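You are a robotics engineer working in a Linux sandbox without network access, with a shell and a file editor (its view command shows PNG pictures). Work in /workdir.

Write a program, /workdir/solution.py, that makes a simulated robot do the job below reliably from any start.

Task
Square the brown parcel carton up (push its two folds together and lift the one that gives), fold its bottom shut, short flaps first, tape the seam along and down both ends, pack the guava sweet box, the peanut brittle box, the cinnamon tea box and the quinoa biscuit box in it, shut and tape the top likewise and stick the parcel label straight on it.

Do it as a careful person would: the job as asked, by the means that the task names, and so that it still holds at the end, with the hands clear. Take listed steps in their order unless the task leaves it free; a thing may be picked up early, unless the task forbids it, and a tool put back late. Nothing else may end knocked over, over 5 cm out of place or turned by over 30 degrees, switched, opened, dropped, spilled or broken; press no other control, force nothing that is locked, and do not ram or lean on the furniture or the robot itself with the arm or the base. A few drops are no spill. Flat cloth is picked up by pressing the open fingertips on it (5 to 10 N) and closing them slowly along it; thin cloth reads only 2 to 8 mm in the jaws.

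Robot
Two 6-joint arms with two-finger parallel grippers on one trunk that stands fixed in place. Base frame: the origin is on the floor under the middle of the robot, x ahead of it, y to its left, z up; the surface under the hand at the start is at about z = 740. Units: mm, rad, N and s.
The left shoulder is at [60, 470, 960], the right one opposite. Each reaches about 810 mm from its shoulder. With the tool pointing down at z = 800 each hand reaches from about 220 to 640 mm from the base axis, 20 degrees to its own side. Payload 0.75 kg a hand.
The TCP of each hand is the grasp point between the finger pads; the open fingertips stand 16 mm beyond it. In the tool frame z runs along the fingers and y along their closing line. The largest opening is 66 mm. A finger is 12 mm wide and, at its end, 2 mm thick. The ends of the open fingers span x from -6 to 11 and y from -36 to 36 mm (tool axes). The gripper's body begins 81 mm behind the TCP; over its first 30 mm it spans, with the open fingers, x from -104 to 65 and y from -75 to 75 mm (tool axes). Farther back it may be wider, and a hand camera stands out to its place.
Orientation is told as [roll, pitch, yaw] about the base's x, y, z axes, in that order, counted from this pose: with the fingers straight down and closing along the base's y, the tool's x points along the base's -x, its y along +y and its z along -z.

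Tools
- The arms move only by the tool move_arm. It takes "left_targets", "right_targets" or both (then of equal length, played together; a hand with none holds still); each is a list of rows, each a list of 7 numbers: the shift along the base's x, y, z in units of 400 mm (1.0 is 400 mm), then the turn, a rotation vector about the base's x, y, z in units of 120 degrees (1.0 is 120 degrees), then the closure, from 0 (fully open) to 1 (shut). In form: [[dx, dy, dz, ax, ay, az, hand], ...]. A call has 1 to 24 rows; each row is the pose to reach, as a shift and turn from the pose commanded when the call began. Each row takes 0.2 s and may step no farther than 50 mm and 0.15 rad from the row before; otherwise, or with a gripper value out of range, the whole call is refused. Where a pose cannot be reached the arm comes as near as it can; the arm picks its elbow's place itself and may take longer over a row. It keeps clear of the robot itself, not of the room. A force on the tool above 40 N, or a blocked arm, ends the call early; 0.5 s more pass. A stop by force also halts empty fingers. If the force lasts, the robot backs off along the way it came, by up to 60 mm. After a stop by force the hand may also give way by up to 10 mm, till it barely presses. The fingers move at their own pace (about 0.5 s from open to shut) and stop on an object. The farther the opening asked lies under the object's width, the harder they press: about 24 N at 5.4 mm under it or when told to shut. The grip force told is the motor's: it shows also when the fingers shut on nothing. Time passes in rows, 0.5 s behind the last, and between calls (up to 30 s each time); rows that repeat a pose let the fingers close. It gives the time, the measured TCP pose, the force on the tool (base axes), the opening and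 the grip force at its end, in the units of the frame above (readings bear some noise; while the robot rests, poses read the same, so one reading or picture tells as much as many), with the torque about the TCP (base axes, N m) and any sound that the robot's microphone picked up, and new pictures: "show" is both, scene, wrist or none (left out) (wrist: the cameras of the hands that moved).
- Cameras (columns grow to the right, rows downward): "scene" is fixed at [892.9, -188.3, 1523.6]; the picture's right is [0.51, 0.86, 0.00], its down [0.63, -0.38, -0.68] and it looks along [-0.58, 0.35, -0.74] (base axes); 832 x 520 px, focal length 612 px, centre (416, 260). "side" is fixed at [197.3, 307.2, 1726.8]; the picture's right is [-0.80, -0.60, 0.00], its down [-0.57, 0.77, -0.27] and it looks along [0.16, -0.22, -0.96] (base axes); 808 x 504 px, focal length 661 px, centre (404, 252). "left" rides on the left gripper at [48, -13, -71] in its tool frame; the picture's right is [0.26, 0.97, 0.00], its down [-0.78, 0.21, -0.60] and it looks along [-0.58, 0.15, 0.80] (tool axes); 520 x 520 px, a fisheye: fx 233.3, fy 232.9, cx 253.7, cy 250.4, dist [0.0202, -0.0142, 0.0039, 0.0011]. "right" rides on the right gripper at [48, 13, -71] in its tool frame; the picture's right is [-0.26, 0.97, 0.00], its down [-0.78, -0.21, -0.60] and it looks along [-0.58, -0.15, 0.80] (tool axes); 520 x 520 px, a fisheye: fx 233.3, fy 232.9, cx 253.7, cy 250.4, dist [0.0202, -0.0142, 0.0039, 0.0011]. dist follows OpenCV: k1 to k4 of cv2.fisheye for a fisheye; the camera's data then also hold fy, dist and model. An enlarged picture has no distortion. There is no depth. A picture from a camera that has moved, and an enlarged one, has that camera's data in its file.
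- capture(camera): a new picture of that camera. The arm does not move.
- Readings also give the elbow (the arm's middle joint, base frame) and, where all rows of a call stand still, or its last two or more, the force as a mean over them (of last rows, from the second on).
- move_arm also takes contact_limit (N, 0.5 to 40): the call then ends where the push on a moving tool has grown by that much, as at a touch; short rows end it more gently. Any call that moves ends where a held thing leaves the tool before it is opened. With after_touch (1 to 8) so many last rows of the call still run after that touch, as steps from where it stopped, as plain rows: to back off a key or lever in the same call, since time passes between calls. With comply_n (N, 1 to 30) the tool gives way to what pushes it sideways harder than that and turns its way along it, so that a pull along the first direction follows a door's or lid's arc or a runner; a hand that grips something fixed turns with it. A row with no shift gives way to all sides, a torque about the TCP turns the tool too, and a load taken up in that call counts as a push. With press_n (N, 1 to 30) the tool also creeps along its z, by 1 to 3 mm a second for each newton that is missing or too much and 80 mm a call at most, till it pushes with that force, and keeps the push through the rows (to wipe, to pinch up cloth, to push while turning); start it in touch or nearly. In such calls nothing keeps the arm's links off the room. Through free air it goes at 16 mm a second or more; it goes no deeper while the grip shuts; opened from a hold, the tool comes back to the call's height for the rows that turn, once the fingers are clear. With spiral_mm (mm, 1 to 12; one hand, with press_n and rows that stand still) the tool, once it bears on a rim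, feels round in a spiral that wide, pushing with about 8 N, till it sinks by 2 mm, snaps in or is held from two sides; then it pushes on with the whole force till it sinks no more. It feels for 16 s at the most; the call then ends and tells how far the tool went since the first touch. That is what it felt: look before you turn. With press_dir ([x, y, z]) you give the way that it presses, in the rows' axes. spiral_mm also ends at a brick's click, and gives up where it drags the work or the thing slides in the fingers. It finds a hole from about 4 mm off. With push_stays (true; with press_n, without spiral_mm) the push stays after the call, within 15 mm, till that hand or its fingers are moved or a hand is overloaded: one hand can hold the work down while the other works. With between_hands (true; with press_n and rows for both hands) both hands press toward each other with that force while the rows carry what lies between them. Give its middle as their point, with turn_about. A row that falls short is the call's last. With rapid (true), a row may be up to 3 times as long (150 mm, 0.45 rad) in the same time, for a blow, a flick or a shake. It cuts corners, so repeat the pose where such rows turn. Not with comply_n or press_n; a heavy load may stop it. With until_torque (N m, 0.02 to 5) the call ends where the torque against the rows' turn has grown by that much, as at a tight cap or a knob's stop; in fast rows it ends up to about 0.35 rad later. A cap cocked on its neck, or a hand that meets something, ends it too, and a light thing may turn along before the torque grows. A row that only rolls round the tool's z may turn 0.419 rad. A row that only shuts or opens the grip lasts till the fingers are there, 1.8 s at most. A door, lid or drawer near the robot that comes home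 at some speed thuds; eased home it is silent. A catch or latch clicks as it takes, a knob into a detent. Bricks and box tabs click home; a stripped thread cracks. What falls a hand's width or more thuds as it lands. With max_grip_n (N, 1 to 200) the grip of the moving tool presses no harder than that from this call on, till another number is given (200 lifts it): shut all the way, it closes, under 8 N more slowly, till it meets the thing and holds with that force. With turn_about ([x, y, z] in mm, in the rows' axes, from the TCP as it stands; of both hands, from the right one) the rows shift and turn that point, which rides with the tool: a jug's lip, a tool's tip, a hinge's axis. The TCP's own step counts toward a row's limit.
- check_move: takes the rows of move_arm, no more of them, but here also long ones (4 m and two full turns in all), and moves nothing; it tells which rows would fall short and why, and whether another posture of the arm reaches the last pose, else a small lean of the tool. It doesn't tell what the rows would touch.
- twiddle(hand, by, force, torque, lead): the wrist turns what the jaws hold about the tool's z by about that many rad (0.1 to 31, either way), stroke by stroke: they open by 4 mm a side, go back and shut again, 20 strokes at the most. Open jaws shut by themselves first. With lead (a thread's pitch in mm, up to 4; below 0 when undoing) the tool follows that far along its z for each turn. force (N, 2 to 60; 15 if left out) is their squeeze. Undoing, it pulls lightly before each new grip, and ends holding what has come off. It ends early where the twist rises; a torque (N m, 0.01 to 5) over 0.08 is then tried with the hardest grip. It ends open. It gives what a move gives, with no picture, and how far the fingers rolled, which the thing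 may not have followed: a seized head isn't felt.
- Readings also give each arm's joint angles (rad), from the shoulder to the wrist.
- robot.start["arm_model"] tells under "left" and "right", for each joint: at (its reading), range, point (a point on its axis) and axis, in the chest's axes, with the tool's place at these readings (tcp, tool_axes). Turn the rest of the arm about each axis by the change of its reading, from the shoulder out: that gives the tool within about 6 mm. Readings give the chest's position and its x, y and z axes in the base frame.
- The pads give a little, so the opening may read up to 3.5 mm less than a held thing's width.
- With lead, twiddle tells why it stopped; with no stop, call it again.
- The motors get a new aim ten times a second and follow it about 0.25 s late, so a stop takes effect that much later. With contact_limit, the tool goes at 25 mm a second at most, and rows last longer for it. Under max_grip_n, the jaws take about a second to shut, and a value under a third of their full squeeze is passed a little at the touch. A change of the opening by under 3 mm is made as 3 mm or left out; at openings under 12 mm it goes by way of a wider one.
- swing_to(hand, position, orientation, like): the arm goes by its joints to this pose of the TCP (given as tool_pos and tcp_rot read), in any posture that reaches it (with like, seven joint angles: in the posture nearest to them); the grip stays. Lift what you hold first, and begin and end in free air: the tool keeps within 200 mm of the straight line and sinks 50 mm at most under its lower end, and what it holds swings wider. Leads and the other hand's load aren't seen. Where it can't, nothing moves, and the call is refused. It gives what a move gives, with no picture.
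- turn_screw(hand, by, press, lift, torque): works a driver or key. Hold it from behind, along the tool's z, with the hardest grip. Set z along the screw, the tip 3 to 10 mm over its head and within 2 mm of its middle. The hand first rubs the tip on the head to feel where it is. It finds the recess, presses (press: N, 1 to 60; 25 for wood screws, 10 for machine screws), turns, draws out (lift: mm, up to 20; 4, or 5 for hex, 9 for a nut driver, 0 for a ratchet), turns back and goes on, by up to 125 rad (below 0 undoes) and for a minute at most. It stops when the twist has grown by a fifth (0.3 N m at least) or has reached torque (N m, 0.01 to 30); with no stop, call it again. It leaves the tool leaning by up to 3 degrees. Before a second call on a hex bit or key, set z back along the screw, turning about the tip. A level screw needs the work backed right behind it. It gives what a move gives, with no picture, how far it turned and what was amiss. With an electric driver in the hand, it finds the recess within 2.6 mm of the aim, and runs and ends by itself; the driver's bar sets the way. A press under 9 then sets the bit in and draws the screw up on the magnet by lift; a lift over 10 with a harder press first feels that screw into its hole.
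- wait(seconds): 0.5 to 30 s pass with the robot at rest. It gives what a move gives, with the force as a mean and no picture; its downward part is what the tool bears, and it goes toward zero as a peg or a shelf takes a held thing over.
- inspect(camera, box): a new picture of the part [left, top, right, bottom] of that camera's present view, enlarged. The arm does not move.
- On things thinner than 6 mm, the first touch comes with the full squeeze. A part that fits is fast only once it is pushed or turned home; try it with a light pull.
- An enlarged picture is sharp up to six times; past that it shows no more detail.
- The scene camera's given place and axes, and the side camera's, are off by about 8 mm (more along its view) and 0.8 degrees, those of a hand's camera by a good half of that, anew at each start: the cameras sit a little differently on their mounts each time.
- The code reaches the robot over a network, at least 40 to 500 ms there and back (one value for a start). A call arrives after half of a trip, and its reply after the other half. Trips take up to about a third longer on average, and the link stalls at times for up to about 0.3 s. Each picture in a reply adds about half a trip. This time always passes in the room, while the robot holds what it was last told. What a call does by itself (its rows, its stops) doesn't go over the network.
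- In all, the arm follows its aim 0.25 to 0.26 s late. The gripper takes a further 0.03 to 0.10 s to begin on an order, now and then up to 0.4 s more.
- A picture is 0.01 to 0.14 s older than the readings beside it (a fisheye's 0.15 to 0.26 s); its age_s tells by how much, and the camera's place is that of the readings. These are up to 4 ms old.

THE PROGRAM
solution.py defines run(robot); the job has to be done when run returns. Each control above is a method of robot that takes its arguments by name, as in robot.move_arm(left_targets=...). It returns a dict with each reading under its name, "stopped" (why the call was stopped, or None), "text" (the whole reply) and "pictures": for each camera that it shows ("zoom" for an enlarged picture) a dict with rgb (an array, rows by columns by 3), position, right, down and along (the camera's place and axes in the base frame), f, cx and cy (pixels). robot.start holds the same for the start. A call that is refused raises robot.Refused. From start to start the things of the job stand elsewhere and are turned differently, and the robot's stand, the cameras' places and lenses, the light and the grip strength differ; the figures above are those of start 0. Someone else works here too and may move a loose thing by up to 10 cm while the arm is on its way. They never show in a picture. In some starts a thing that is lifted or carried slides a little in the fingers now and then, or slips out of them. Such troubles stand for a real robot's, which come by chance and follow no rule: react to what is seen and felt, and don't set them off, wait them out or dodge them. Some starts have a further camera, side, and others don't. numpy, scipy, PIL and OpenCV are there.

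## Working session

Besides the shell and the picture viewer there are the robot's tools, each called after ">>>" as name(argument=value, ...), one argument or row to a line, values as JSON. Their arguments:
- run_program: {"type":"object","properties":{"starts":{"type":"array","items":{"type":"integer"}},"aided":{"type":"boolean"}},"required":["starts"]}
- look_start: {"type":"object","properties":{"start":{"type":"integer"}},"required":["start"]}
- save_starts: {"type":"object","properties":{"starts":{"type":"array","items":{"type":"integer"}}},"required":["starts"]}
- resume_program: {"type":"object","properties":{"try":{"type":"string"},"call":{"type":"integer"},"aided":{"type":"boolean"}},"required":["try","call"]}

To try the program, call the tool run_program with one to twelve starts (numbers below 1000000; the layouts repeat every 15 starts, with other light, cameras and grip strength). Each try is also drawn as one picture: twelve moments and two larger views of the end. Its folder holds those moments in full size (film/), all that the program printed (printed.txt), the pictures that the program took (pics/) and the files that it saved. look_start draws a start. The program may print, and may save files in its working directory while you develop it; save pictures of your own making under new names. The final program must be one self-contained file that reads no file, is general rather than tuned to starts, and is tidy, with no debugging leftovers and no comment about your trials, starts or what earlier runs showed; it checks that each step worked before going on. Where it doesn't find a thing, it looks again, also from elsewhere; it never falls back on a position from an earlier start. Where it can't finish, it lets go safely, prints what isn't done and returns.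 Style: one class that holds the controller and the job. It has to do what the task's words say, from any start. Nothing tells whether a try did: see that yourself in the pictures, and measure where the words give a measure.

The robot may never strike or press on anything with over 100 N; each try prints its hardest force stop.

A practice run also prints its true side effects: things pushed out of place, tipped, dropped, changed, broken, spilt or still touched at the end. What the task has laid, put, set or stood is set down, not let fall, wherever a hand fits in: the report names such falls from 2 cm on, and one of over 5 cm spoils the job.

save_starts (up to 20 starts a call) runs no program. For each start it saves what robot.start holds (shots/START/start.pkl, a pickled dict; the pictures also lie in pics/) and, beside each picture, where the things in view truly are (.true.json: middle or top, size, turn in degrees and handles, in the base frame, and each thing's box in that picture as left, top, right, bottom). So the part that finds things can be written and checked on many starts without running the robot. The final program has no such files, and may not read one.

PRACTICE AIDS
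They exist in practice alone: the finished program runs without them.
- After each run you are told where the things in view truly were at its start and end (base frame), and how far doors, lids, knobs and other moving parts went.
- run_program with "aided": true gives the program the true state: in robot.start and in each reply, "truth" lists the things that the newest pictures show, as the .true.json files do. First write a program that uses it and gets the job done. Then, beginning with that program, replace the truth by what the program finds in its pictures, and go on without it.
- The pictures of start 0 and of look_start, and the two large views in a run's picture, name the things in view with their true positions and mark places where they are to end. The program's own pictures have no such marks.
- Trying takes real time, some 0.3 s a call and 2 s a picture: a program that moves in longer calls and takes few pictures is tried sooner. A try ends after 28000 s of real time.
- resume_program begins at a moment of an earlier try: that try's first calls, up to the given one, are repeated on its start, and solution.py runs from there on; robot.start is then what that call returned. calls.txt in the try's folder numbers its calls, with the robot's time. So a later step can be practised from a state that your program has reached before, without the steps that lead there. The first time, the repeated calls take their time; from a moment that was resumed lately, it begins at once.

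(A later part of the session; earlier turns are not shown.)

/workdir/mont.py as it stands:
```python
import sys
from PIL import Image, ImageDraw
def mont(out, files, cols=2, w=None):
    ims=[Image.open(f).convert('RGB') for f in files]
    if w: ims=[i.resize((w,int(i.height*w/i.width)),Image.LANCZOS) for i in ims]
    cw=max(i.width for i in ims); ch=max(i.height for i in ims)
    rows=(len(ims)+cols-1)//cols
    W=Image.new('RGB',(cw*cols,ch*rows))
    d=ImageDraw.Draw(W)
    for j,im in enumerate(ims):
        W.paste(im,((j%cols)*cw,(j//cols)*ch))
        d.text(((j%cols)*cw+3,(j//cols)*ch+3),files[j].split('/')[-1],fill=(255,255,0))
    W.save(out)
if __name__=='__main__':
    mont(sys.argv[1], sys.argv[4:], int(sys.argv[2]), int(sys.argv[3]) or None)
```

```bash
cd /workdir && grep -n "def " solution.py | sed -n 1,250p
```

```text
108:def vec(*values):
112:def unit(v):
117:def turn(axis, degrees):
121:def rotvec(R):
125:def from_rotvec(v):
129:def heading(degrees):
133:def bearing(v):
137:def wrap(degrees, period=360.0):
141:def leaning(toward, degrees):
146:def tool_axes(z, x=None, y=None):
156:def slanted(lean, way, roll):
161:def about(axis, angle):
169:def side_of(hand):
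173:def within_range(q, margin=0.0):
177:def joint_way(a, b, fractions):
181:def cheapest_way(postures, tolls, free):
201:def reaching(point, R, spot=TIP, **more):
206:def level_box(centre, yaw, size):
210:def distance_to(boxes, points):
216:def project(view, points):
228:def camera_rays(view, pixels):
240:def placed(place, points):
245:def bounds(place, shape):
251:def sheet(corner, side, other):
257:def block(low, high):
264:def tube_shape(angle, length=253.0):
273:def on_flap(flap, angle, radius, along=0.0):
282:def standing_shape(height, left, right, far, near):
292:def goods_shape(name, foot, on_end=False):
297:def label_shape(height):
301:def gun_in_hand(hold):
316:    def __init__(self, robot):
342:    def shoulder(self, hand):
345:    def arm_chain(self, hand, q):
358:    def forward(self, hand, q):
361:    def jacobian(self, hand, q):
365:    def inverse(self, hand, p, R, near=None):
386:    def motor_pose(self, hand, q):
393:    def call(self, name, **arguments):
402:    def read_pose(self, hand):
406:    def read_joints(self, hand):
416:    def joints(self, hand):
419:    def pose(self, hand):
423:    def aimed(self, hand):
427:    def lag(self, hand):
430:    def width(self, hand):
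433:    def has(self, hand, name):
438:    def motor_aim(self, hand, q, slack, push):
446:    def trace(self, hand, q, step, fractions):
462:    def plan(self, paths, pace, spin):
490:    def move(self, left=None, right=None, pace=30.0, spin=0.11, dwell=0, **options):
497:    def play_all(self, rows, options):
503:    def play(self, rows, options):
537:    def check_holds(self, stop):
543:    def forget(self, hand):
547:    def swing(self, hand, q):
564:    def sync(self, hand):
571:    def balls(self, hand, q, grip, fingers=True, loaded=True):
579:    def keep_off(self, x):
584:    def clearances(self, hand, q, grip=None, skip=(), fingers=True):
599:    def postures(self, hand, steps, samples=3):
615:    def ease(self, hand, steps):
627:    def room(self, hand, steps, skip=(), grip=None, fingers=False, beat=-np.inf):
634:    def roomiest(self, hand, path, forms, enough=15.0, beat=-3.0, **more):
643:    def choose(self, hand, path, forms, enough=15.0, **more):
650:    def route(self, hand, step, skip=(), then=()):
658:        def gaps(q):
661:        def clear(q):
667:        def free(a, b):
671:        def height(q):
675:        def upright(q):
704:    def travel(self, hand, steps, skip=()):
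723:    def settle(self, hand, before, step):
733:    def feel_table(self, hand, above, down):
742:    def look(self, hand):
754:    def place(self, view):
762:    def calibrate(self, views):
792:        def misfit(x):
814:    def unhidden(self, view):
830:    def balance(self, hand, views):
841:    def evidence(self, view, colour):
853:    def learn(self, view, faces):
864:    def silhouette(view, faces):
870:    def agreement(self, views, maps, faces):
875:    def share(self, views, maps, faces):
879:    def sharpness(self, views, maps, faces):
889:    def climb(merit, start, steps, finest):
900:    def search(self, views, maps, shape, near, radius):
919:    def fit(self, views, maps, shapes, start):
922:        def merit(faces):
928:    def refine(self, views, maps, shapes, place, index=0):
934:    def unclaimed(self, view, name):
941:    def seek(self, name, views, shapes, radius, usual):
952:    def find(self, name, views, shapes, radius=130.0):
959:    def note(self, name, place, shape):
963:    def watch(self, hand, target, distance=330.0, way=None, leans=(25, 40, 55, 10)):
967:        def path(form):
974:    def locate(self, name, shapes=None, hands=HANDS, again=2):
991:    def confirm(self, name, hands):
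1010:    def tour(self):
1027:    def survey(self):
1043:    def free_space(self, name, place, shape):
1051:    def touch(self, point, R, push=None, grip=None, spot=TIP, place=None):
1058:    def square(self):
1066:        def room(hand, spot, beat=-3.0):
1073:        def inboard(spot):
1095:    def slide(self, goal):
1099:        def path(hand, share, x, form):
1129:    def at_fold(self, hand, form, place, angle, force, gap=0.0, rise=0.0):
1145:    def push_folds(self, start, forms):
1149:        def way(hand, *poses):
1152:        def both(*poses, **options):
1155:        def squeeze(*poses, **options):
1182:    def raising(self, place, rim, goal):
1186:        def path(form):
1200:    def stand_up(self, lying, rim, goal):
1221:    def tip_over(self):
1227:        def path(hand, form):
1250:    def shift_carton(self, goal, flap, angle):
1257:        def path(form):
1274:    def on(self, flap, angle, radius, R, off=1.0, along=0.0, force=0.0, down=0.0, grip=SHUT):
1279:    def centred(self, goal, flap, angle=0):
1287:    def fold_short(self):
1308:    def crease_short(self, flap):
1327:    def push_flap(self, hand, arc, share, down):
1339:    def bending(self, angle, force=0.0, down=0.0, back=0.0, grip=None):
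1344:    def fold_long(self):
1391:    def taped(self):
1402:    def tape_shows(self, view, spots):
1411:    def spot_gun(self):
1413:        def handle(pose):
1416:        def fitted(start):
1422:        def glance(*how):
1442:    def gun_lie(self):
1459:    def fetch_gun(self, lie):
1470:        def lifting(form):
1477:        def laying(how):
1484:        def landing(*tilts):
1504:    def gun_taking(self):
1506:        def path(form):
1515:    def take_gun(self, above, grasp):
1530:    def gun_back(self):
1541:    def see_gun(self):
1546:        def merit(hold):
1555:    def roll(self, y, z, slant, force=0.0, normal=Z):
1561:    def tape(self):
1577:    def lift_off(self):
1583:    def tape_left(self):
1586:        def path(way):
1611:    def tape_right(self, height):
1613:        def twist():
1616:        def path(way):
1640:    def by_box(box, form, up=0.0, aside=0 * Z, grip=None):
1647:    def ground(self, place):
1650:    def box_at(self, name, spot=None):
1657:    def taking(self, name, form, spot=None):
1662:    def box_room(self, hand, name, form, spot=None):
1665:    def see_box(self, name):
1667:        def shape(lie):
1687:    def slot(self, name, form):
1698:    def carry(self, hand, name, form, goal, steps):
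1721:    def over_carton(self, name, margin=20.0):
1724:    def shows_inside(self, name):
1728:        def tones(faces):
1741:    def pack(self, name):
1758:    def hand_over(self, name):
1780:    def label_pinch(form, pitch):
1784:    def label_taking(self, form):
1790:    def label_laying(self, form):
1796:    def take_label(self):
1798:        def room(form):
1826:    def lay_label(self):
1844:    def press_label(self):
1860:    def pressing(self, hand, spot, above=50.0):
1862:        def path(form):
1870:    def grasp(self, hand, name, least, most, origin=None, **options):
1878:    def release(self, hand, grip):
1884:    def lose(self, hand):
1894:    def put_back(self, hand):
1906:    def make_way(self, hand):
1909:    def withdraw(self):
1928:    def until(self, step, tries):
1943:    def steps(self):
1945:        def shut(end):
1959:    def work(self):
1971:    def let_go(self, hand):
1979:    def finish(self):
1988:def run(robot):
```

```bash
cd /workdir && P=runs/098_start97/pics && python3 mont.py v/r97.png 4 380 $P/668_left.png $P/671_left.png $P/681_left.png $P/684_left.png $P/701_left.png $P/707_left.png $P/712_left.png $P/718_left.png $P/724_left.png $P/743_left.png $P/748_left.png $P/751_left.png && P=runs/098_start94/pics && python3 mont.py v/r94.png 4 380 $P/609_left.png $P/612_left.png $P/622_left.png $P/625_left.png $P/641_left.png $P/644_left.png $P/646_left.png $P/649_left.png && sed -n 1405,1540p solution.py && sed -n 1665,1760p solution.py && sed -n 1868,1990p solution.py
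```

```text
        pixels = project(view, placed(self.places["carton"], points)).astype(np.float32)
        red, _, blue = cv2.remap(view["rgb"], pixels, None, cv2.INTER_LINEAR).astype(float).transpose(2, 0, 1)
        depth = np.log((red + 8) / (blue + 8))
        depth -= np.median(np.c_[depth[:, :4], depth[:, -4:]], axis=1)[:, None]
        return np.minimum(np.abs(depth[:, 8:10].mean(1)), np.abs(depth[:, 11:13].mean(1))) > 0.1

    def spot_gun(self):
        """Finds the fallen gun's handle by looks from many sides, and tells whether it lies flat on the table."""
        def handle(pose):
            return (GUN_HANDLE - 29 * Z) @ (turn(Y, pose[4]) @ turn(X, pose[5])).T + pose[3] * Z

        def fitted(start):
            red, pose = self.climb(lambda pose: self.agreement(views, maps, placed(pose, handle(pose))), start,
                                   vec(8, 8, 6, 8, 8, 16), 0.25)
            likely = 1 - 0.05 * abs(np.sin(np.radians(pose[5])))
            return likely * red * max(0, self.sharpness(views, maps, placed(pose, handle(pose)))), pose

        def glance(*how):
            self.watch("left", *how)
            views.append(self.look("left"))
            maps.append(self.evidence(views[-1], COLOURS["gun"]) * (views[-1]["rgb"][..., 0] > 65))

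        views, maps = [], []
        for x, y in ((330, 620), (330, 450), (330, 280), (510, 280), (510, 450), (510, 620)):
            glance(vec(x, y, TABLE), 420, 0, (5, 20))
        merit, pose = max((fitted(vec(*self.search(views, maps, GUN_HANDLE + up * Z, (450, 450), 380), 29 + up, 0, 0))
                           for up in range(0, 200, 33)), key=first)
        if merit < 300:
            raise Trouble("the tape gun cannot be found")
        middle = placed(pose, pose[3] * Z)
        for swing in (-50, 0, 50):
            glance(middle, 330, bearing(middle - self.shoulder("left")) + swing)
        pose = max((fitted(vec(*pose[:5], roll)) for roll in (0, 60, 120)), key=first)[1]
        self.note("gun", pose[:3], handle(pose))
        self.gun_tilt = pose[4], wrap(pose[5], 90)
        return pose[3] < 36 and abs(pose[4]) < 9 and abs(wrap(pose[5], 180)) < 25

    def gun_lie(self):
        """Finds the gun and tells how it lies: "propped", or flat and "over" or "right".
        Its hub and roll show which way it points and which side is up."""
        astray, self.astray = self.astray, True
        if astray and not self.spot_gun():
            return "propped"
        self.locate("gun", [GUN_HANDLE], ["left"])
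        self.watch("left", self.things["gun"][0].centre, 400)
        view, place = self.look("left"), self.places["gun"]
        lies = [vec(end, end * side, 1) for side in (1, -1) for end in (1, -1)]
        hub, roll = (vec(*(self.share([view], [self.evidence(view, COLOURS[part])], placed(place, face * lie)) for lie in lies))
                     for part, face in (("hub", GUN_RED[-1:]), ("roll", GUN_BULGE)))
        over, reversed_ = divmod(np.argmax(hub + roll - np.roll(roll, 2) / 2), 2)
        self.note("gun", (*place[:2], wrap(place[2] + 180 * reversed_)), GUN_HANDLE - 6 * over * Z)
        self.astray, self.gun_tilt = False, (0, 0)
        return "over" if over else "right"

    def fetch_gun(self, lie):
        """Lifts the gun by its handle till it hangs, and lays it down at its own place, turned unless it lay right.
        Taken by the handle's broad sides, it is laid down tilted, so that it falls flat."""
        place, home = self.places["gun"], self.gun_home[0] if self.gun_home else self.places["gun"]
        (pitch, roll), flat = self.gun_tilt, lie != "propped"
        axes = turn(Z, place[2]) @ turn(Y, pitch)
        pinch = placed(place, self.shapes["gun"].mean((0, 1))) - 38 * flat * axes[:, 0]
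        if not flat:
            heads = (pinch + 150 * end * axes[:, 0] for end in (1, -1))
            self.things["gun"] = [Box(head, axes, vec(55, 50, 50)) for head in heads if head[2] > TABLE + 10]

        def lifting(form):
            tilt, lean, spin, nearer = form
            R = turn(axes[:, 0], roll + tilt) @ slanted(lean, place[2], spin)
            top = vec(*pinch[:2], max(pinch[2] + 200, TABLE + 350)) + nearer * vec(-80, 150 * (pinch[0] > 520), 0)
            return [Step(pinch + 70 * (Z if flat else -R[:, 2]), R, 0.2), Step(pinch, R), Step(top, R),
                    Step(top, slanted(0, place[2], spin))]

        def laying(how):
            spot, (last, tilt), spin = home + how[0] * Z, how[1:], form[2] + 180 * (lie != "right")
            way = ((20, 340, 0), (40, 330, 42), (40, 270, 42), (-10, 200, 42), (-38, 90, last + 10),
                   (-38, 29 + abs(tilt) / 3, last))
            return [Step(placed(spot, vec(x, 0, z)), turn(heading(spot[2]), tilt * (z < 100)) @ slanted(lean, spot[2], spin))
                    for x, z, lean in way]

        def landing(*tilts):
            return self.choose("left", laying, product((0, 16, -16), (32, 15, 0), tilts), skip=("gun", "table"))

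        forms = product((0, 20, -20, 40, -40), (35, 20, 0, -15, -30, -45) if flat else (0, 20, -20, 40, -40), (180, 0), (0, 1))
        form = self.roomiest("left", lifting, forms, 10.0, skip=["gun"] * flat)[1]
        if form is None:
            raise Trouble("the left hand has no room at the tape gun")
        steps, way, self.astray = lifting(form), landing(0), True
        self.travel("left", steps)
        self.confirm("gun", ["left"])
        self.move(steps[1], pace=12, dwell=2, contact_limit=20)
        self.grasp("left", "gun", 16, 38, way)
        if self.width("left") > 26:
            way = landing(45, -45)
        self.places["gun"], self.load["left"] = home, np.array([[0, 0, z, 75] for z in (130, 220)])
        self.holding["left"] = self.holding["left"]._replace(down=Z, origin=way)
        del self.things["gun"]
        self.move(steps[2:], pace=15, spin=0.08)
        self.put_back("left")

    def gun_taking(self):
        """The waypoints with which the gun can be taken. If it lies so that there are none, it is laid anew."""
        def path(form):
            place = self.places["gun"]
            lift = 50 + 194 * np.sin(np.radians(GUN_HOLD[2] - min(form[1], 42)))
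            return [Step(placed(place, GUN_GRASP + up * Z), slanted(form[1], place[2] + form[0], 0)) for up in (lift, 0)]

        lie, forms = self.gun_lie(), [*product((0, 4, -4, 8, -8), (42, 34, 50, 26)), *product((0, 8, -8), (14, 0, -14))]
        form = lie == "right" and self.roomiest("left", path, forms, 10.0, skip=("gun",))[1]
        return path(form) if form else self.fetch_gun(lie)

    def take_gun(self, above, grasp):
        """Takes the gun by its handle; it droops till the handle's end rests on the gripper."""
        self.astray = True
        self.travel("left", [above._replace(grip=0.2), grasp])
        self.confirm("gun", ["left"])
        self.move(grasp, pace=12, dwell=2, contact_limit=20)
        self.gun_home = self.gun_home or (self.places["gun"], (above, grasp))
        self.grasp("left", "gun", 16, 27, self.gun_home[1])
        self.places["gun"], self.astray = self.gun_home[0], False
        self.hold, self.holding["left"] = GUN_HOLD, self.holding["left"]._replace(down=unit((-0.15, 0, 1)))
        origin, axes = gun_in_hand(self.hold)
        self.load["left"] = np.c_[origin + GUN_BALLS[:, :3] @ axes.T, GUN_BALLS[:, 3]]
        del self.things["gun"]
        self.move(above._replace(push=GUN_WEIGHT * Z), pace=12)

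    def gun_back(self):
        """Tells whether the gun lies where it was first taken from; brings it nearer to that if not."""
        steps = self.gun_taking()
        if steps:
            off = self.places["gun"] - self.gun_home[0]
            if np.linalg.norm([*off[:2], 2 * wrap(off[2])]) < 35:
                return True
            self.take_gun(*steps)
            self.put_back("left")
        return False

    def see_box(self, name):
        """Finds a box. If it has moved, a look from another side tells how it lies."""
        def shape(lie):
            return goods_shape(name, self.ground(self.places[name]) + lie[0], lie[1])

        before, hand = self.places[name], "left" if self.places[name][1] > 20 else "right"
        self.make_way(HANDS[hand == "left"])
        try:
            self.locate(name, hands=[hand])
        except Trouble:
            self.make_way(hand)
            hand = HANDS[hand == "left"]
            self.locate(name, hands=[hand])
        place, target = self.places[name], self.things[name][0].centre
        if np.abs(place - before).max() > 8:
            view = self.look(hand)
            self.watch(hand, target, 230, bearing(target - self.shoulder(hand)) + 45 * side_of(hand))
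            views = [view, self.look(hand)]
            found = [(*self.seek(name, views, [shape(lie)], 70, shape(lie)), lie) for lie in LIES]
            place, _, _, self.lies[name] = max(found, key=lambda one: one[2] - 0.06 * any(one[3]))
        self.note(name, place, shape(self.lies[name]))

    def slot(self, name, form):
        """A box's place in its quarter of the carton, and the waypoints that lower it there, tilted clear of the flaps."""
        far, left = list(product((1, -1), (1, -1)))[list(GOODS).index(name)]
        place, half = self.places["carton"], vec(*GOODS[name]) / 2
        M = turn(Z, place[2]) @ turn(Y, -24 * far)
        foot = placed(place, vec(22 * far, 60 * left, CARTON_FLOOR))
        box = Box(foot + M @ vec(far * half[1], 0, half[2]), M @ turn(Z, 90 * left), half)
        return vec(*(foot + far * half[1] * heading(place[2]))[:2], place[2] + 90), [
            self.by_box(box, (form[0], 1, form[2]), up, turn(Z, place[2]) @ vec(x * far, y * left, 0))
            for up, x, y in ((205, -13, -12), (140, -13, -12), (110, 3, -12), (75, 3, -12), (45, 0, 0), (10, 0, 0), (-1, 0, 0))]

    def carry(self, hand, name, form, goal, steps):
        """Takes a box and sets it down at a place, along some waypoints."""
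        self.travel(hand, self.taking(name, form))
        self.note(name, self.confirm(name, [hand]), self.shapes[name])
        box, grasp = self.box_at(name), self.taking(name, form)
        self.move(**{hand: grasp}, pace=12, dwell=2, contact_limit=20)
        self.grasp(hand, name, GOODS[name][2] - 5, GOODS[name][1] + 5, grasp, max_grip_n=8 + abs(form[2]) / 6)
        width = self.width(hand)
        del self.things[name]
        ends = [box.centre + end * (box.half[0] - 20) * box.axes[:, 0] for end in (1, -1)]
        self.load[hand] = np.c_[(ends - grasp[1].p) @ grasp[1].R, (32, 32)]
        self.move(**{hand: self.by_box(box, form, 60)}, pace=15)
        self.travel(hand, steps)
        self.move(**{hand: steps[1:-1]}, pace=12, dwell=1)
        inside = distance_to(self.things["carton"], placed(goal, 50 * Z)) < 0
        if inside and self.lag(hand)[2] > 9:
            raise Trouble(f"the {name} has come down on something")
        self.move(**{hand: steps[-1]}, pace=4, dwell=2)
        self.release(hand, 1 - (width + 8) / 66)
        self.note(name, goal, goods_shape(name, CARTON_FLOOR * inside))
        self.lies[name] = LIES[0]
        self.move(**{hand: [Step(steps[-1].p + 30 * Z), Step(grip=max(OPEN, 1 - (width + 16) / 66)), steps[0]]}, pace=15)

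    def over_carton(self, name, margin=20.0):
        return distance_to(self.things["carton"], placed(self.places[name], 50 * Z)) < margin

    def shows_inside(self, name):
        """Tells whether a box lies in the carton. If neither its colour nor its print shows there, it is looked for."""
        view = self.look("left")

        def tones(faces):
            rgb = view["rgb"][(self.silhouette(view, faces) > 0) & self.unhidden(view)[1]] + 5.0
            return rgb / rgb.sum(1, keepdims=True) if len(rgb) else np.full((1, 3), np.nan)

        top = tones(placed(self.places[name], self.shapes[name][-1:]))
        card = tones(placed(self.places["carton"], self.shapes["carton"][:6]))
        colour = np.linalg.norm(np.median(top, 0) - np.median(card, 0))
        lettering = np.percentile(np.linalg.norm(top - np.median(top, 0), axis=1), 80)
        if not (self.over_carton(name, -20) and max(colour, lettering) > 0.11):
            with suppress(Trouble):
                self.locate(name, hands=["left"])
        return self.over_carton(name, 0)

    def pack(self, name):
        """Brings a box a step nearer to its place in the carton. Tells whether it is there."""
        if self.over_carton(name) and self.shows_inside(name):
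            self.packed.append(self.things.pop(name))
            return True
        self.locate("carton")
        if not self.centred(PACKING, "left"):
            return False
        self.see_box(name)
        room, form = max((self.box_room("left", name, form), form) for form in PACKING_FORMS)
        if room < 5 or self.lies[name][1]:
            self.hand_over(name)
            return False
        self.make_way("right")
        self.carry("left", name, form, *self.slot(name, form))
        return False

    def hand_over(self, name):
        """Either hand lays a box flat where the left one can take it to the carton."""
        spots = [vec(*spot) for spot in product((385, 410), (90, 70, 110, 50), (100, 70, 130))]
    # ------------------------------------------------------------------ the job

    def grasp(self, hand, name, least, most, origin=None, **options):
        self.move(**{hand: Step(grip=SHUT)}, dwell=6, **options)
        if not least <= self.width(hand) <= most:
            raise Trouble(f"the {hand} hand has missed the {name}")
        self.holding[hand] = Held(name, self.width(hand), least, -self.aimed(hand)[1][2], origin)
        if origin:
            self.forget(hand)

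    def release(self, hand, grip):
        self.holding.pop(hand, None)
        self.load[hand] = np.zeros((0, 4))
        self.move(**{hand: Step(grip=grip)}, dwell=3, max_grip_n=200)
        self.forget(hand)

    def lose(self, hand):
        """Notes that a thing has fallen from a hand; it is to be looked for under that hand, which rises clear."""
        held, self.load[hand], p = self.holding.pop(hand), np.zeros((0, 4)), self.pose(hand)[0]
        self.astray |= held.name == "gun"
        if held.origin:
            self.note(held.name, (*p[:2], self.places[held.name][2]), self.shapes[held.name])
            with suppress(Trouble):
                self.move(**{hand: Step(vec(*p[:2], max(p[2], TABLE + 210)), push=0 * Z)}, pace=20)
        self.forget(hand)

    def put_back(self, hand):
        """Sets what a hand holds down where it was taken."""
        name, width, _, _, origin = self.holding[hand]
        *way, grasp = (step._replace(grip=None) for step in origin)
        self.travel(hand, [*way, grasp])
        self.move(**{hand: way}, pace=15, spin=0.08)
        with suppress(Trouble):
            self.move(**{hand: grasp._replace(p=grasp.p + Z, push=0 * Z)}, pace=6, dwell=2, contact_limit=25)
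        self.release(hand, max(OPEN, 1 - (width + 24) / 66))
        self.move(**{hand: way[-1]}, pace=15)
        self.note(name, self.places[name], self.shapes[name])

    def make_way(self, hand):
        self.travel(hand, [Step(vec(300, -400 * side_of(hand), 1100), DOWN, None if hand in self.holding else OPEN)])

    def withdraw(self):
        """After a mishap: the hands go back the way they came, and put back what they still hold."""
        if self.has("left", "gun"):
            self.put_back("left")
        trail, self.trail = self.trail, []
        self.holding = {h: held for h, held in self.holding.items() if held.origin or held.name == "label"}
        for rows in reversed(trail):
            for h, path in rows.items():
                grips = np.minimum.accumulate([self.grip[h]] + [self.grip[h] if h in self.holding else grip
                                                                for _, grip, _ in path[::-1]])
                rows[h] = [(q, grip, push) for (q, _, push), grip in zip(path[::-1], grips[1:])]
            try:
                self.play_all({h: path + path[-1:] * 2 for h, path in rows.items()}, {})
            finally:
                self.trail = []
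        for h, held in list(self.holding.items()):
            if held.origin:
                self.put_back(h)

    def until(self, step, tries):
        """Repeats a step till it tells that its work is done."""
        reason, mishaps = "it does not come out right", 0
        while tries > 0 and mishaps < 7:
            try:
                if self.upset:
                    self.withdraw()
                self.upset = False
                if step():
                    return
                tries -= 1
            except Trouble as trouble:
                reason, mishaps, self.upset = str(trouble), mishaps + 1, True
        raise Trouble(reason)

    def steps(self):
        """What has to be done, the step that does it and how often that may be taken."""
        def shut(end):
            return [(f"fold the {end}'s short flaps", self.fold_short, 6),
                    *((f"crease the {end}'s {h} flap", lambda h=h: self.crease_short(h), 3) for h in HANDS),
                    (f"fold the {end}'s long flaps", self.fold_long, 6), (f"tape the {end}", self.tape, 10),
                    ("put the tape gun back", self.gun_back, 6)]

        return [("find the things", self.survey, 2), ("square the carton", self.square, 10),
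                ("stand it bottom up", lambda: self.stand_up(tube_shape(84), INVERTED, STATION), 5), *shut("bottom"),
                ("lay it on its side", self.tip_over, 4),
                ("stand it upright", lambda: self.stand_up(tube_shape(90, 179.0), UPRIGHT, PACKING), 5),
                *((f"pack the {name}", lambda name=name: self.pack(name), 8) for name in GOODS), *shut("top"),
                ("take the label", self.take_label, 3), ("lay it on the top", self.lay_label, 1),
                ("stick it on straight", self.press_label, 2)]

    def work(self):
        steps = self.steps()
        for done, (what, step, tries) in enumerate(steps):
            try:
                self.until(step, tries)
            except Trouble as trouble:
                print(f"Could not {what}, since {trouble}.")
                if step != self.gun_back:
                    print("Not done:", "; ".join(what for what, *_ in steps[done:]))
                    break
        self.finish()

    def let_go(self, hand):
        """Lowers what a hand still holds till it rests on something, and opens the hand."""
        if hand in self.holding:
            p = self.aimed(hand)[0]
            with suppress(Trouble):
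                self.move(**{hand: Step(vec(*p[:2], TABLE + 30))}, pace=6, contact_limit=8)
            self.release(hand, OPEN)

    def finish(self):
        """Puts down what is still held and takes the hands clear."""
        with suppress(Trouble):
            self.withdraw()
        for ending, h in product((self.let_go, self.make_way), HANDS):
            with suppress(Trouble):
                ending(h)


def run(robot):
    ParcelPacker(robot).work()
```

View /workdir/v/r97.png

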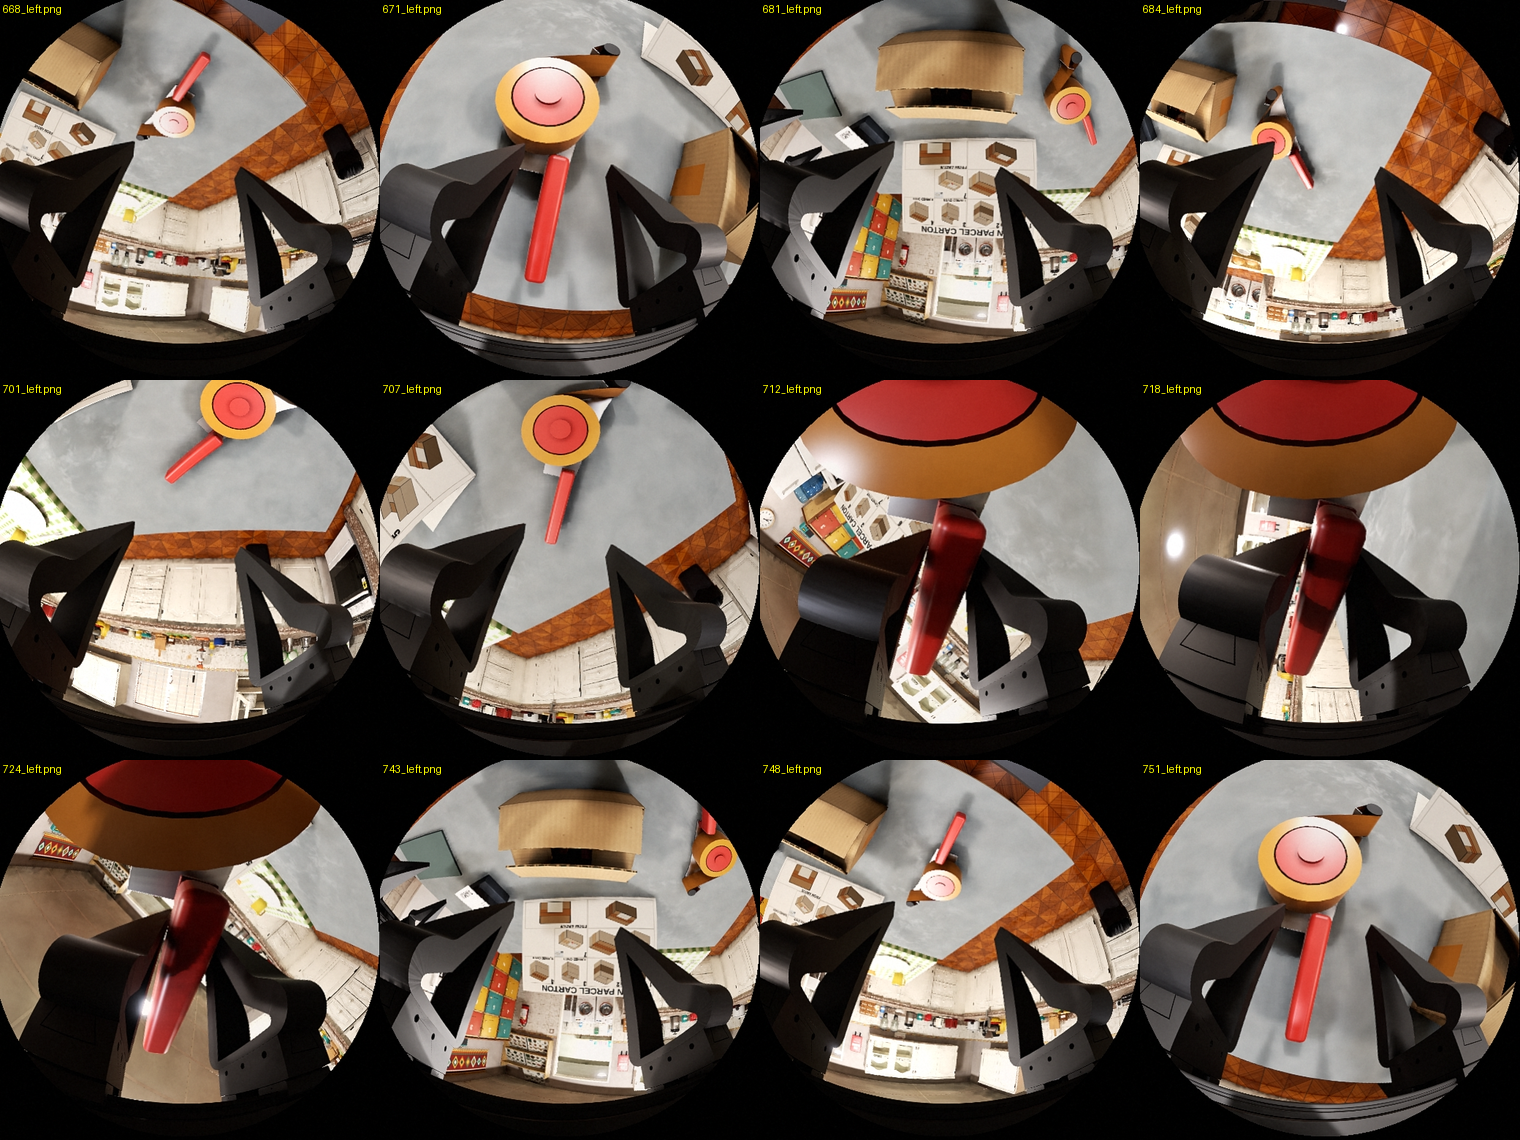

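View /workdir/v/r94.png

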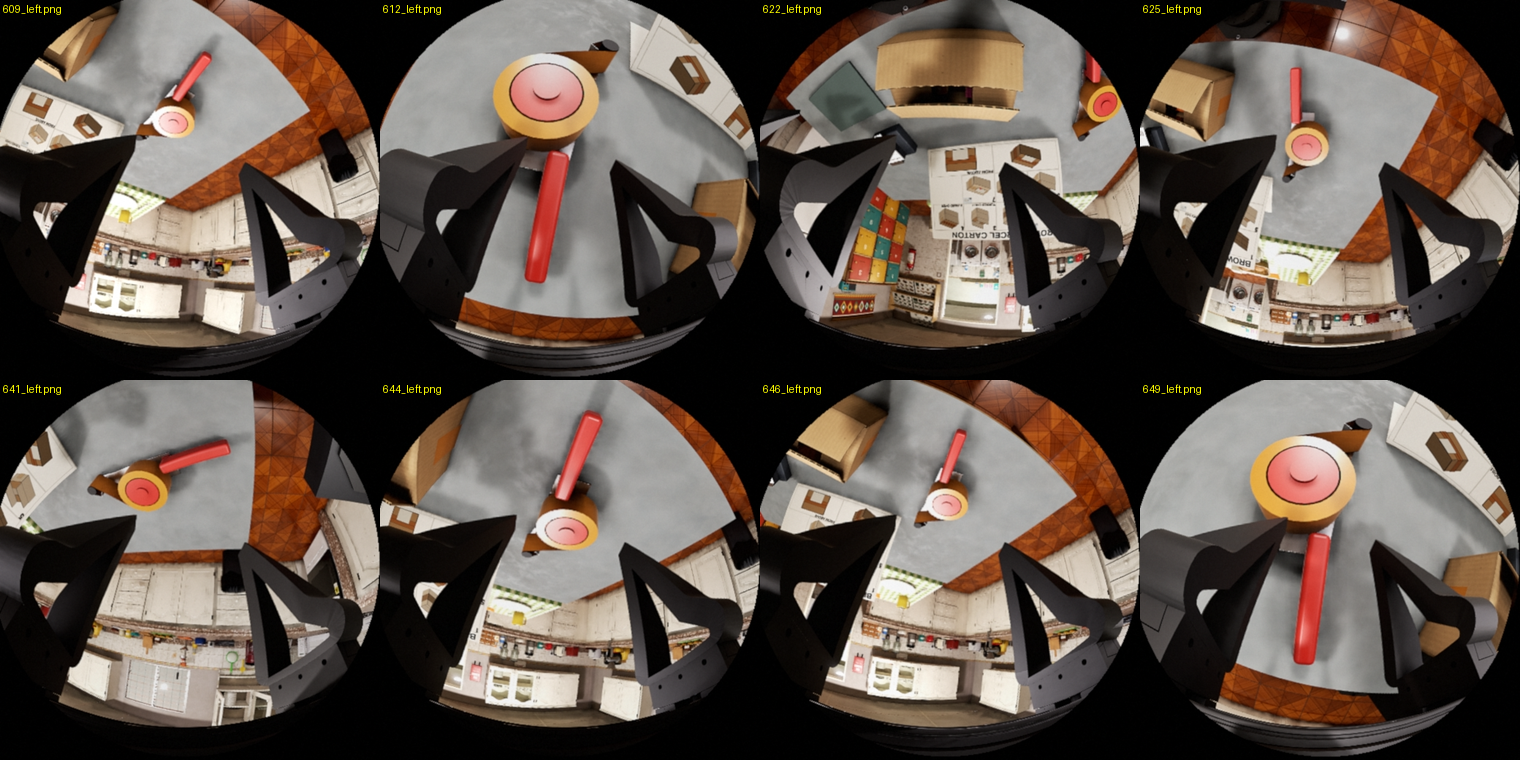

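```bash
cd /workdir && f(){ k=$1; shift; for n in "$@"; do echo -n "runs/098_start$k/pics/$n.png "; done; }; python3 mont.py v/rbox.png 5 320 $(f 92 411_left 415_left 419_left 424_left 427_left) $(f 92 437_left 442_left 445_left 456_left 460_left) $(f 95 435_left 438_left 443_left 448_left 454_left) $(f 97 386_left 389_left 399_left 404_left 410_left) $(f 101 454_left 457_left 462_left 467_left 470_left) && python3 mont.py v/rbox2.png 5 320 $(f 102 380_left 383_left 392_left 397_left 404_left) $(f 102 422_right 426_right 438_left 444_left 447_left) $(f 102 457_left 462_left 472_left 476_right 479_right) && echo 94; sed -n 610,623p runs/098_start94/calls.txt | tr '\n' ';'; echo; echo 97; sed -n 669,683p runs/098_start97/calls.txt | tr '\n' ';'; echo; sed -n 705,800p runs/098_start97/calls.txt | tr '\n' ';'; echo; echo 98; ls runs/098_start98/pics | grep png | awk -F_ '$1>=590' | tr '\n' ' '; sed -n 1391,1401p solution.py; sed -n 1561,1638p solution.py; sed -n 503,546p solution.py
```

```text
94
610 1408.9 s move_arm;611 1409.0 s capture;612 1410.8 s move_arm;613 1415.0 s move_arm;614 1417.2 s move_arm;615 1418.6 s swing_to;616 1421.5 s move_arm;617 1424.3 s move_arm;618 1427.5 s move_arm;619 1430.5 s move_arm;620 1434.5 s move_arm;621 1434.7 s capture;622 1437.4 s move_arm;623 1439.8 s move_arm;
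97
669 1494.2 s move_arm;670 1498.4 s move_arm;671 1499.2 s move_arm;672 1503.5 s move_arm;673 1505.1 s move_arm;674 1506.9 s move_arm;675 1509.2 s move_arm;676 1512.6 s move_arm;677 1516.2 s move_arm;678 1519.1 s move_arm;679 1522.9 s move_arm;680 1524.9 s move_arm;681 1531.0 s move_arm;682 1534.8 s move_arm;683 1538.3 s move_arm;
705 1596.5 s move_arm;706 1596.5 s capture;707 1598.8 s move_arm;708 1602.4 s move_arm;709 1605.4 s move_arm;710 1608.2 s move_arm;711 1608.2 s capture;712 1609.9 s move_arm;713 1614.1 s move_arm;714 1616.4 s move_arm;715 1617.2 s move_arm;716 1618.4 s swing_to;717 1621.2 s move_arm;718 1624.0 s move_arm;719 1627.1 s move_arm;720 1630.1 s move_arm;721 1634.1 s move_arm;722 1634.2 s capture;723 1636.9 s move_arm;724 1639.2 s move_arm;725 1640.2 s move_arm;726 1641.2 s move_arm;727 1643.0 s move_arm;728 1644.7 s move_arm;729 1646.5 s move_arm;730 1648.1 s move_arm;731 1649.4 s move_arm;732 1653.2 s move_arm;733 1657.0 s move_arm;734 1660.5 s move_arm;735 1662.7 s move_arm;736 1667.7 s move_arm;737 1672.5 s move_arm;738 1673.2 s move_arm;739 1677.6 s move_arm;740 1679.2 s move_arm;741 1680.9 s move_arm;742 1685.7 s move_arm;743 1690.0 s move_arm;744 1692.9 s move_arm;745 1694.1 s swing_to;746 1697.2 s move_arm;747 1697.3 s capture;748 1697.4 s capture;749 1702.6 s move_arm;750 1702.7 s capture;751 1704.9 s move_arm;752 1705.0 s capture;753 1708.5 s move_arm;754 1711.8 s move_arm;755 1711.9 s capture;756 1714.7 s move_arm;757 1714.8 s capture;758 1718.7 s move_arm;759 1720.9 s move_arm;760 1721.0 s capture;761 1721.1 s capture;762 1724.3 s move_arm;763 1728.0 s move_arm;764 1728.1 s capture;765 1729.8 s move_arm;766 1732.1 s move_arm;767 1733.3 s swing_to;768 1736.8 s move_arm;769 1736.9 s capture;770 1739.6 s move_arm;771 1741.8 s move_arm;772 1743.6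 s move_arm;773 1745.5 s move_arm;774 1747.5 s move_arm;775 1747.6 s capture;776 1752.6 s move_arm;777 1753.8 s swing_to;778 1755.2 s move_arm;779 1756.5 s move_arm;780 1760.5 s move_arm;781 1763.8 s move_arm;782 1766.5 s move_arm;783 1769.3 s move_arm;784 1770.7 s move_arm;785 1774.3 s move_arm;786 1775.9 s move_arm;787 1777.5 s move_arm;788 1781.5 s move_arm;789 1786.0 s move_arm;790 1786.0 s capture;791 1786.1 s capture;792 1789.5 s move_arm;793 1792.4 s move_arm;794 1796.5 s move_arm;795 1798.4 s move_arm;796 1799.8 s move_arm;797 1802.0 s move_arm;798 1804.0 s move_arm;799 1805.4 s move_arm;800 1807.6 s move_arm;
98
629_left.png 630_right.png 633_left.png 634_right.png 636_left.png 638_left.png 641_left.png 649_left.png 655_left.png 660_left.png 672_left.png 698_left.png 699_right.png 701_left.png 704_right.png 707_left.png 709_left.png 712_left.png 713_right.png 716_right.png 719_right.png 725_right.png 742_left.png 743_right.png 767_left.png 768_right.png 770_left.png     def taped(self):
        """Looks at the seam from both ends and tells whether tape covers it and runs down both."""
        place, top, ends = self.places["carton"], [], []
        for h in HANDS:
            end = -side_of(h)
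            self.watch(h, placed(place, vec(0, 70 * end, self.rim)), 270, place[2] - 90 * end, (45, 58))
            view = self.look(h)
            top.append(self.tape_shows(view, [(y, 2) for y in range(-100, 101, 10)]))
            ends.append(self.tape_shows(view, [(114 * end, -z) for z in (10, 18, 26, 34)]))
        return bool(np.any(top, axis=0).all() and np.all(ends))

    def tape(self):
        """Runs one strip from the left end over the seam to the right end. Tells whether the tape is on."""
        gaping = self.locate("carton", [standing_shape(self.rim, 90, 90, angle, angle) for angle in (90, LONG_REST)])
        if not gaping and self.taped():
            return True
        steps = self.gun_taking()
        if not steps or gaping and not self.centred(STATION, "near", LONG_REST):
            return False
        self.take_gun(*steps)
        self.travel("left", [self.roll(215, 62 - self.rim, 40), self.roll(124, -48, 85), self.roll(0, 14, 10),
                             self.roll(-134, -46, -24)])
        self.see_gun()
        self.tape_right(self.tape_left())
        self.put_back("left")
        return False

    def lift_off(self):
        """The right hand, which has held the top down, lets go."""
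        p = self.aimed("right")[0]
        self.move(right=[Step(p + 15 * Z, push=0 * Z), Step(p + vec(-15, -35, 55))], pace=12)
        self.forget("right")

    def tape_left(self):
        """The right hand holds both flaps down; the roller runs up the left end and on to the middle.
        Tells the height at which it runs."""
        def path(way):
            return [self.touch(vec(0, y, z), slanted(lean, way, 0), -force * Z, grip)
                    for y, z, lean, force, grip in ((-103, 97, 58, 0, 0.05), (-76, 56, 60, 0, 0.05), (-66, 37, 62, 2, 0.05),
                                                    (-62, 20, 64, 4, 0.2), (-58, 2, 66, 18, 0.3))]

        down = self.choose("right", path, (90, 82, 74, 65), 4.0, skip=("carton", "left"))
        self.travel("right", down)
        self.move(right=down[1], pace=15)
        self.move(right=down[2:], pace=6, dwell=2)
        if self.lag("right")[2] > 12:
            raise Trouble("the flaps do not go down")
        self.move([self.roll(180, -46, 65), self.roll(145, -46, 85)], pace=20, dwell=1)
        self.see_gun()
        backing = 4 * heading(self.places["carton"][2] + 90) - 18 * Z
        self.move([self.roll(128, -46, 85), self.roll(123, -46, 85, 7, Y)], [Step(), Step(push=backing)], pace=4, dwell=2)
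        self.move(self.roll(123, 7, 85, 7, Y), pace=4, dwell=1)
        self.move([self.roll(134, 10, 85), self.roll(128, 24, 60), self.roll(102, 24, 30)], Step(push=-12 * Z), pace=12, dwell=1)
        self.see_gun()
        self.move(self.roll(100, 14, 30, 7), pace=4, dwell=2)
        height = 13 + np.clip(self.lag("left")[2], -6, 6)
        self.move([self.roll(y, height, slant, 8) for y, slant in ((100, 30), (70, 18), (18, 18))], pace=8, spin=0.06, dwell=1)
        self.note("carton", self.places["carton"], standing_shape(self.rim, 90, 90, 90, 90))
        self.lift_off()
        return height

    def tape_right(self, height):
        """The right hand holds the near flap; the roller runs on along the seam, then up the right end."""
        def twist():
            return vec(*self.reading["left_wrist_torque"]) @ self.pose("left")[1][:, 2]

        def path(way):
            return [self.touch(vec(back - 58, back - 75, up), slanted(58, way, 35), -force * Z, 0.7)
                    for back, up, force in ((-15, 52, 0), (0, 16, 0), (0, 4, 12))]

        down = self.choose("right", path, (48, 52, 56), 4.0, skip=("carton", "left"))
        self.travel("right", down)
        self.move(right=down[1:], pace=7, dwell=2)
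        self.move([self.roll(-90, height, 18, 8), self.roll(-120, height, 18, 8)], pace=6, dwell=2)
        self.move([self.roll(-124, 26, 10), self.roll(-135, 22, -12)], pace=8, dwell=1)
        self.see_gun()
        self.move([self.roll(-140, -13, -24), self.roll(-134, -46, -24)], pace=12, dwell=1)
        free, y = twist(), -110.0
        self.move(self.roll(y, -46, -24, 8, -Y), pace=3, dwell=1)
        for z in (-46, -46, -34, -22, -10, 0, 7):
            y += np.clip(3.5 * (5 - (free - twist()) / 0.1), -4, 6)
            self.move(self.roll(y, z, -24, 8, -Y), pace=3, dwell=1)
        self.move([self.roll(-132, 9, -24), self.roll(-122, 32, -10)], pace=6)
        self.move([self.roll(-40, 50, 5), self.roll(120, 60, 20), self.roll(215, 50, 30),
                   self.roll(215, 62 - self.rim, 40)], pace=20)
        self.lift_off()

    # ------------------------------------------------------------------ packing

    def play(self, rows, options):
        """Makes one call of some rows, and tells how many of them are done."""
        targets, ends = {}, {}
        for h, path in rows.items():
            (p0, R0), q0, slack = self.command[h], self.aim[h], self.slack[h]
            last_p, last_R = p0, R0
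            targets[h + "_targets"] = []
            for q, grip, push in path:
                slack, q0 = np.clip(slack + (q - q0) / 0.003, -1, 1), q
                p, R = self.motor_pose(h, self.motor_aim(h, q, slack, push))
                shift, spin = p - last_p, rotvec(R @ last_R.T)
                last_p = last_p + shift * min(1.0, 49 / (np.linalg.norm(shift) + 1e-9))
                last_R = from_rotvec(spin * min(1.0, 0.147 / (np.linalg.norm(spin) + 1e-9))) @ last_R
                targets[h + "_targets"].append(
                    [*map(float, (last_p - p0) / 400), *map(float, rotvec(last_R @ R0.T) / np.radians(120)), float(grip)])
            ends[h] = (last_p, last_R), slack
        reply = self.call("move_arm", **targets, **options)
        stop = reply["stopped"] or "out of reach" * ("out of reach" in reply["text"])
        row = re.search(r"in row (\d+)", stop)
        rows = {h: path[:max(1, int(row[1])) if row else None] for h, path in rows.items()}
        jammed = bool(stop) and "the held thing left" not in stop
        if jammed:
            reached = sum(np.abs([q - self.joints(h) for q, *_ in path]).sum(1) for h, path in rows.items()).argmin()
            rows = {h: [*path[:reached], (self.joints(h), path[-1][1], 0 * Z)] for h, path in rows.items()}
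        self.trail.append({h: [(self.aim[h], self.grip[h], self.push[h]), *path] for h, path in rows.items()})
        for h, path in rows.items():
            self.aim[h], self.grip[h], self.push[h] = path[-1]
            self.command[h], self.slack[h] = (self.read_pose(h), 0 * ends[h][1]) if stop else ends[h]
            self.synced[h] &= not stop
        self.check_holds(stop)
        if jammed:
            raise Trouble(f"a move was cut short ({stop})")
        return len(next(iter(rows.values())))

    def check_holds(self, stop):
        for h, held in self.holding.items():
            if self.width(h) < held.least or f"({h} hand): the held thing left" in stop:
                self.lose(h)
                raise Trouble(f"the {held.name} has slipped from the {h} hand")

    def forget(self, hand):
        """The way that a hand has come is not to be gone back."""
        self.trail = [{h: path for h, path in rows.items() if h != hand} for rows in self.trail if set(rows) != {hand}]
```

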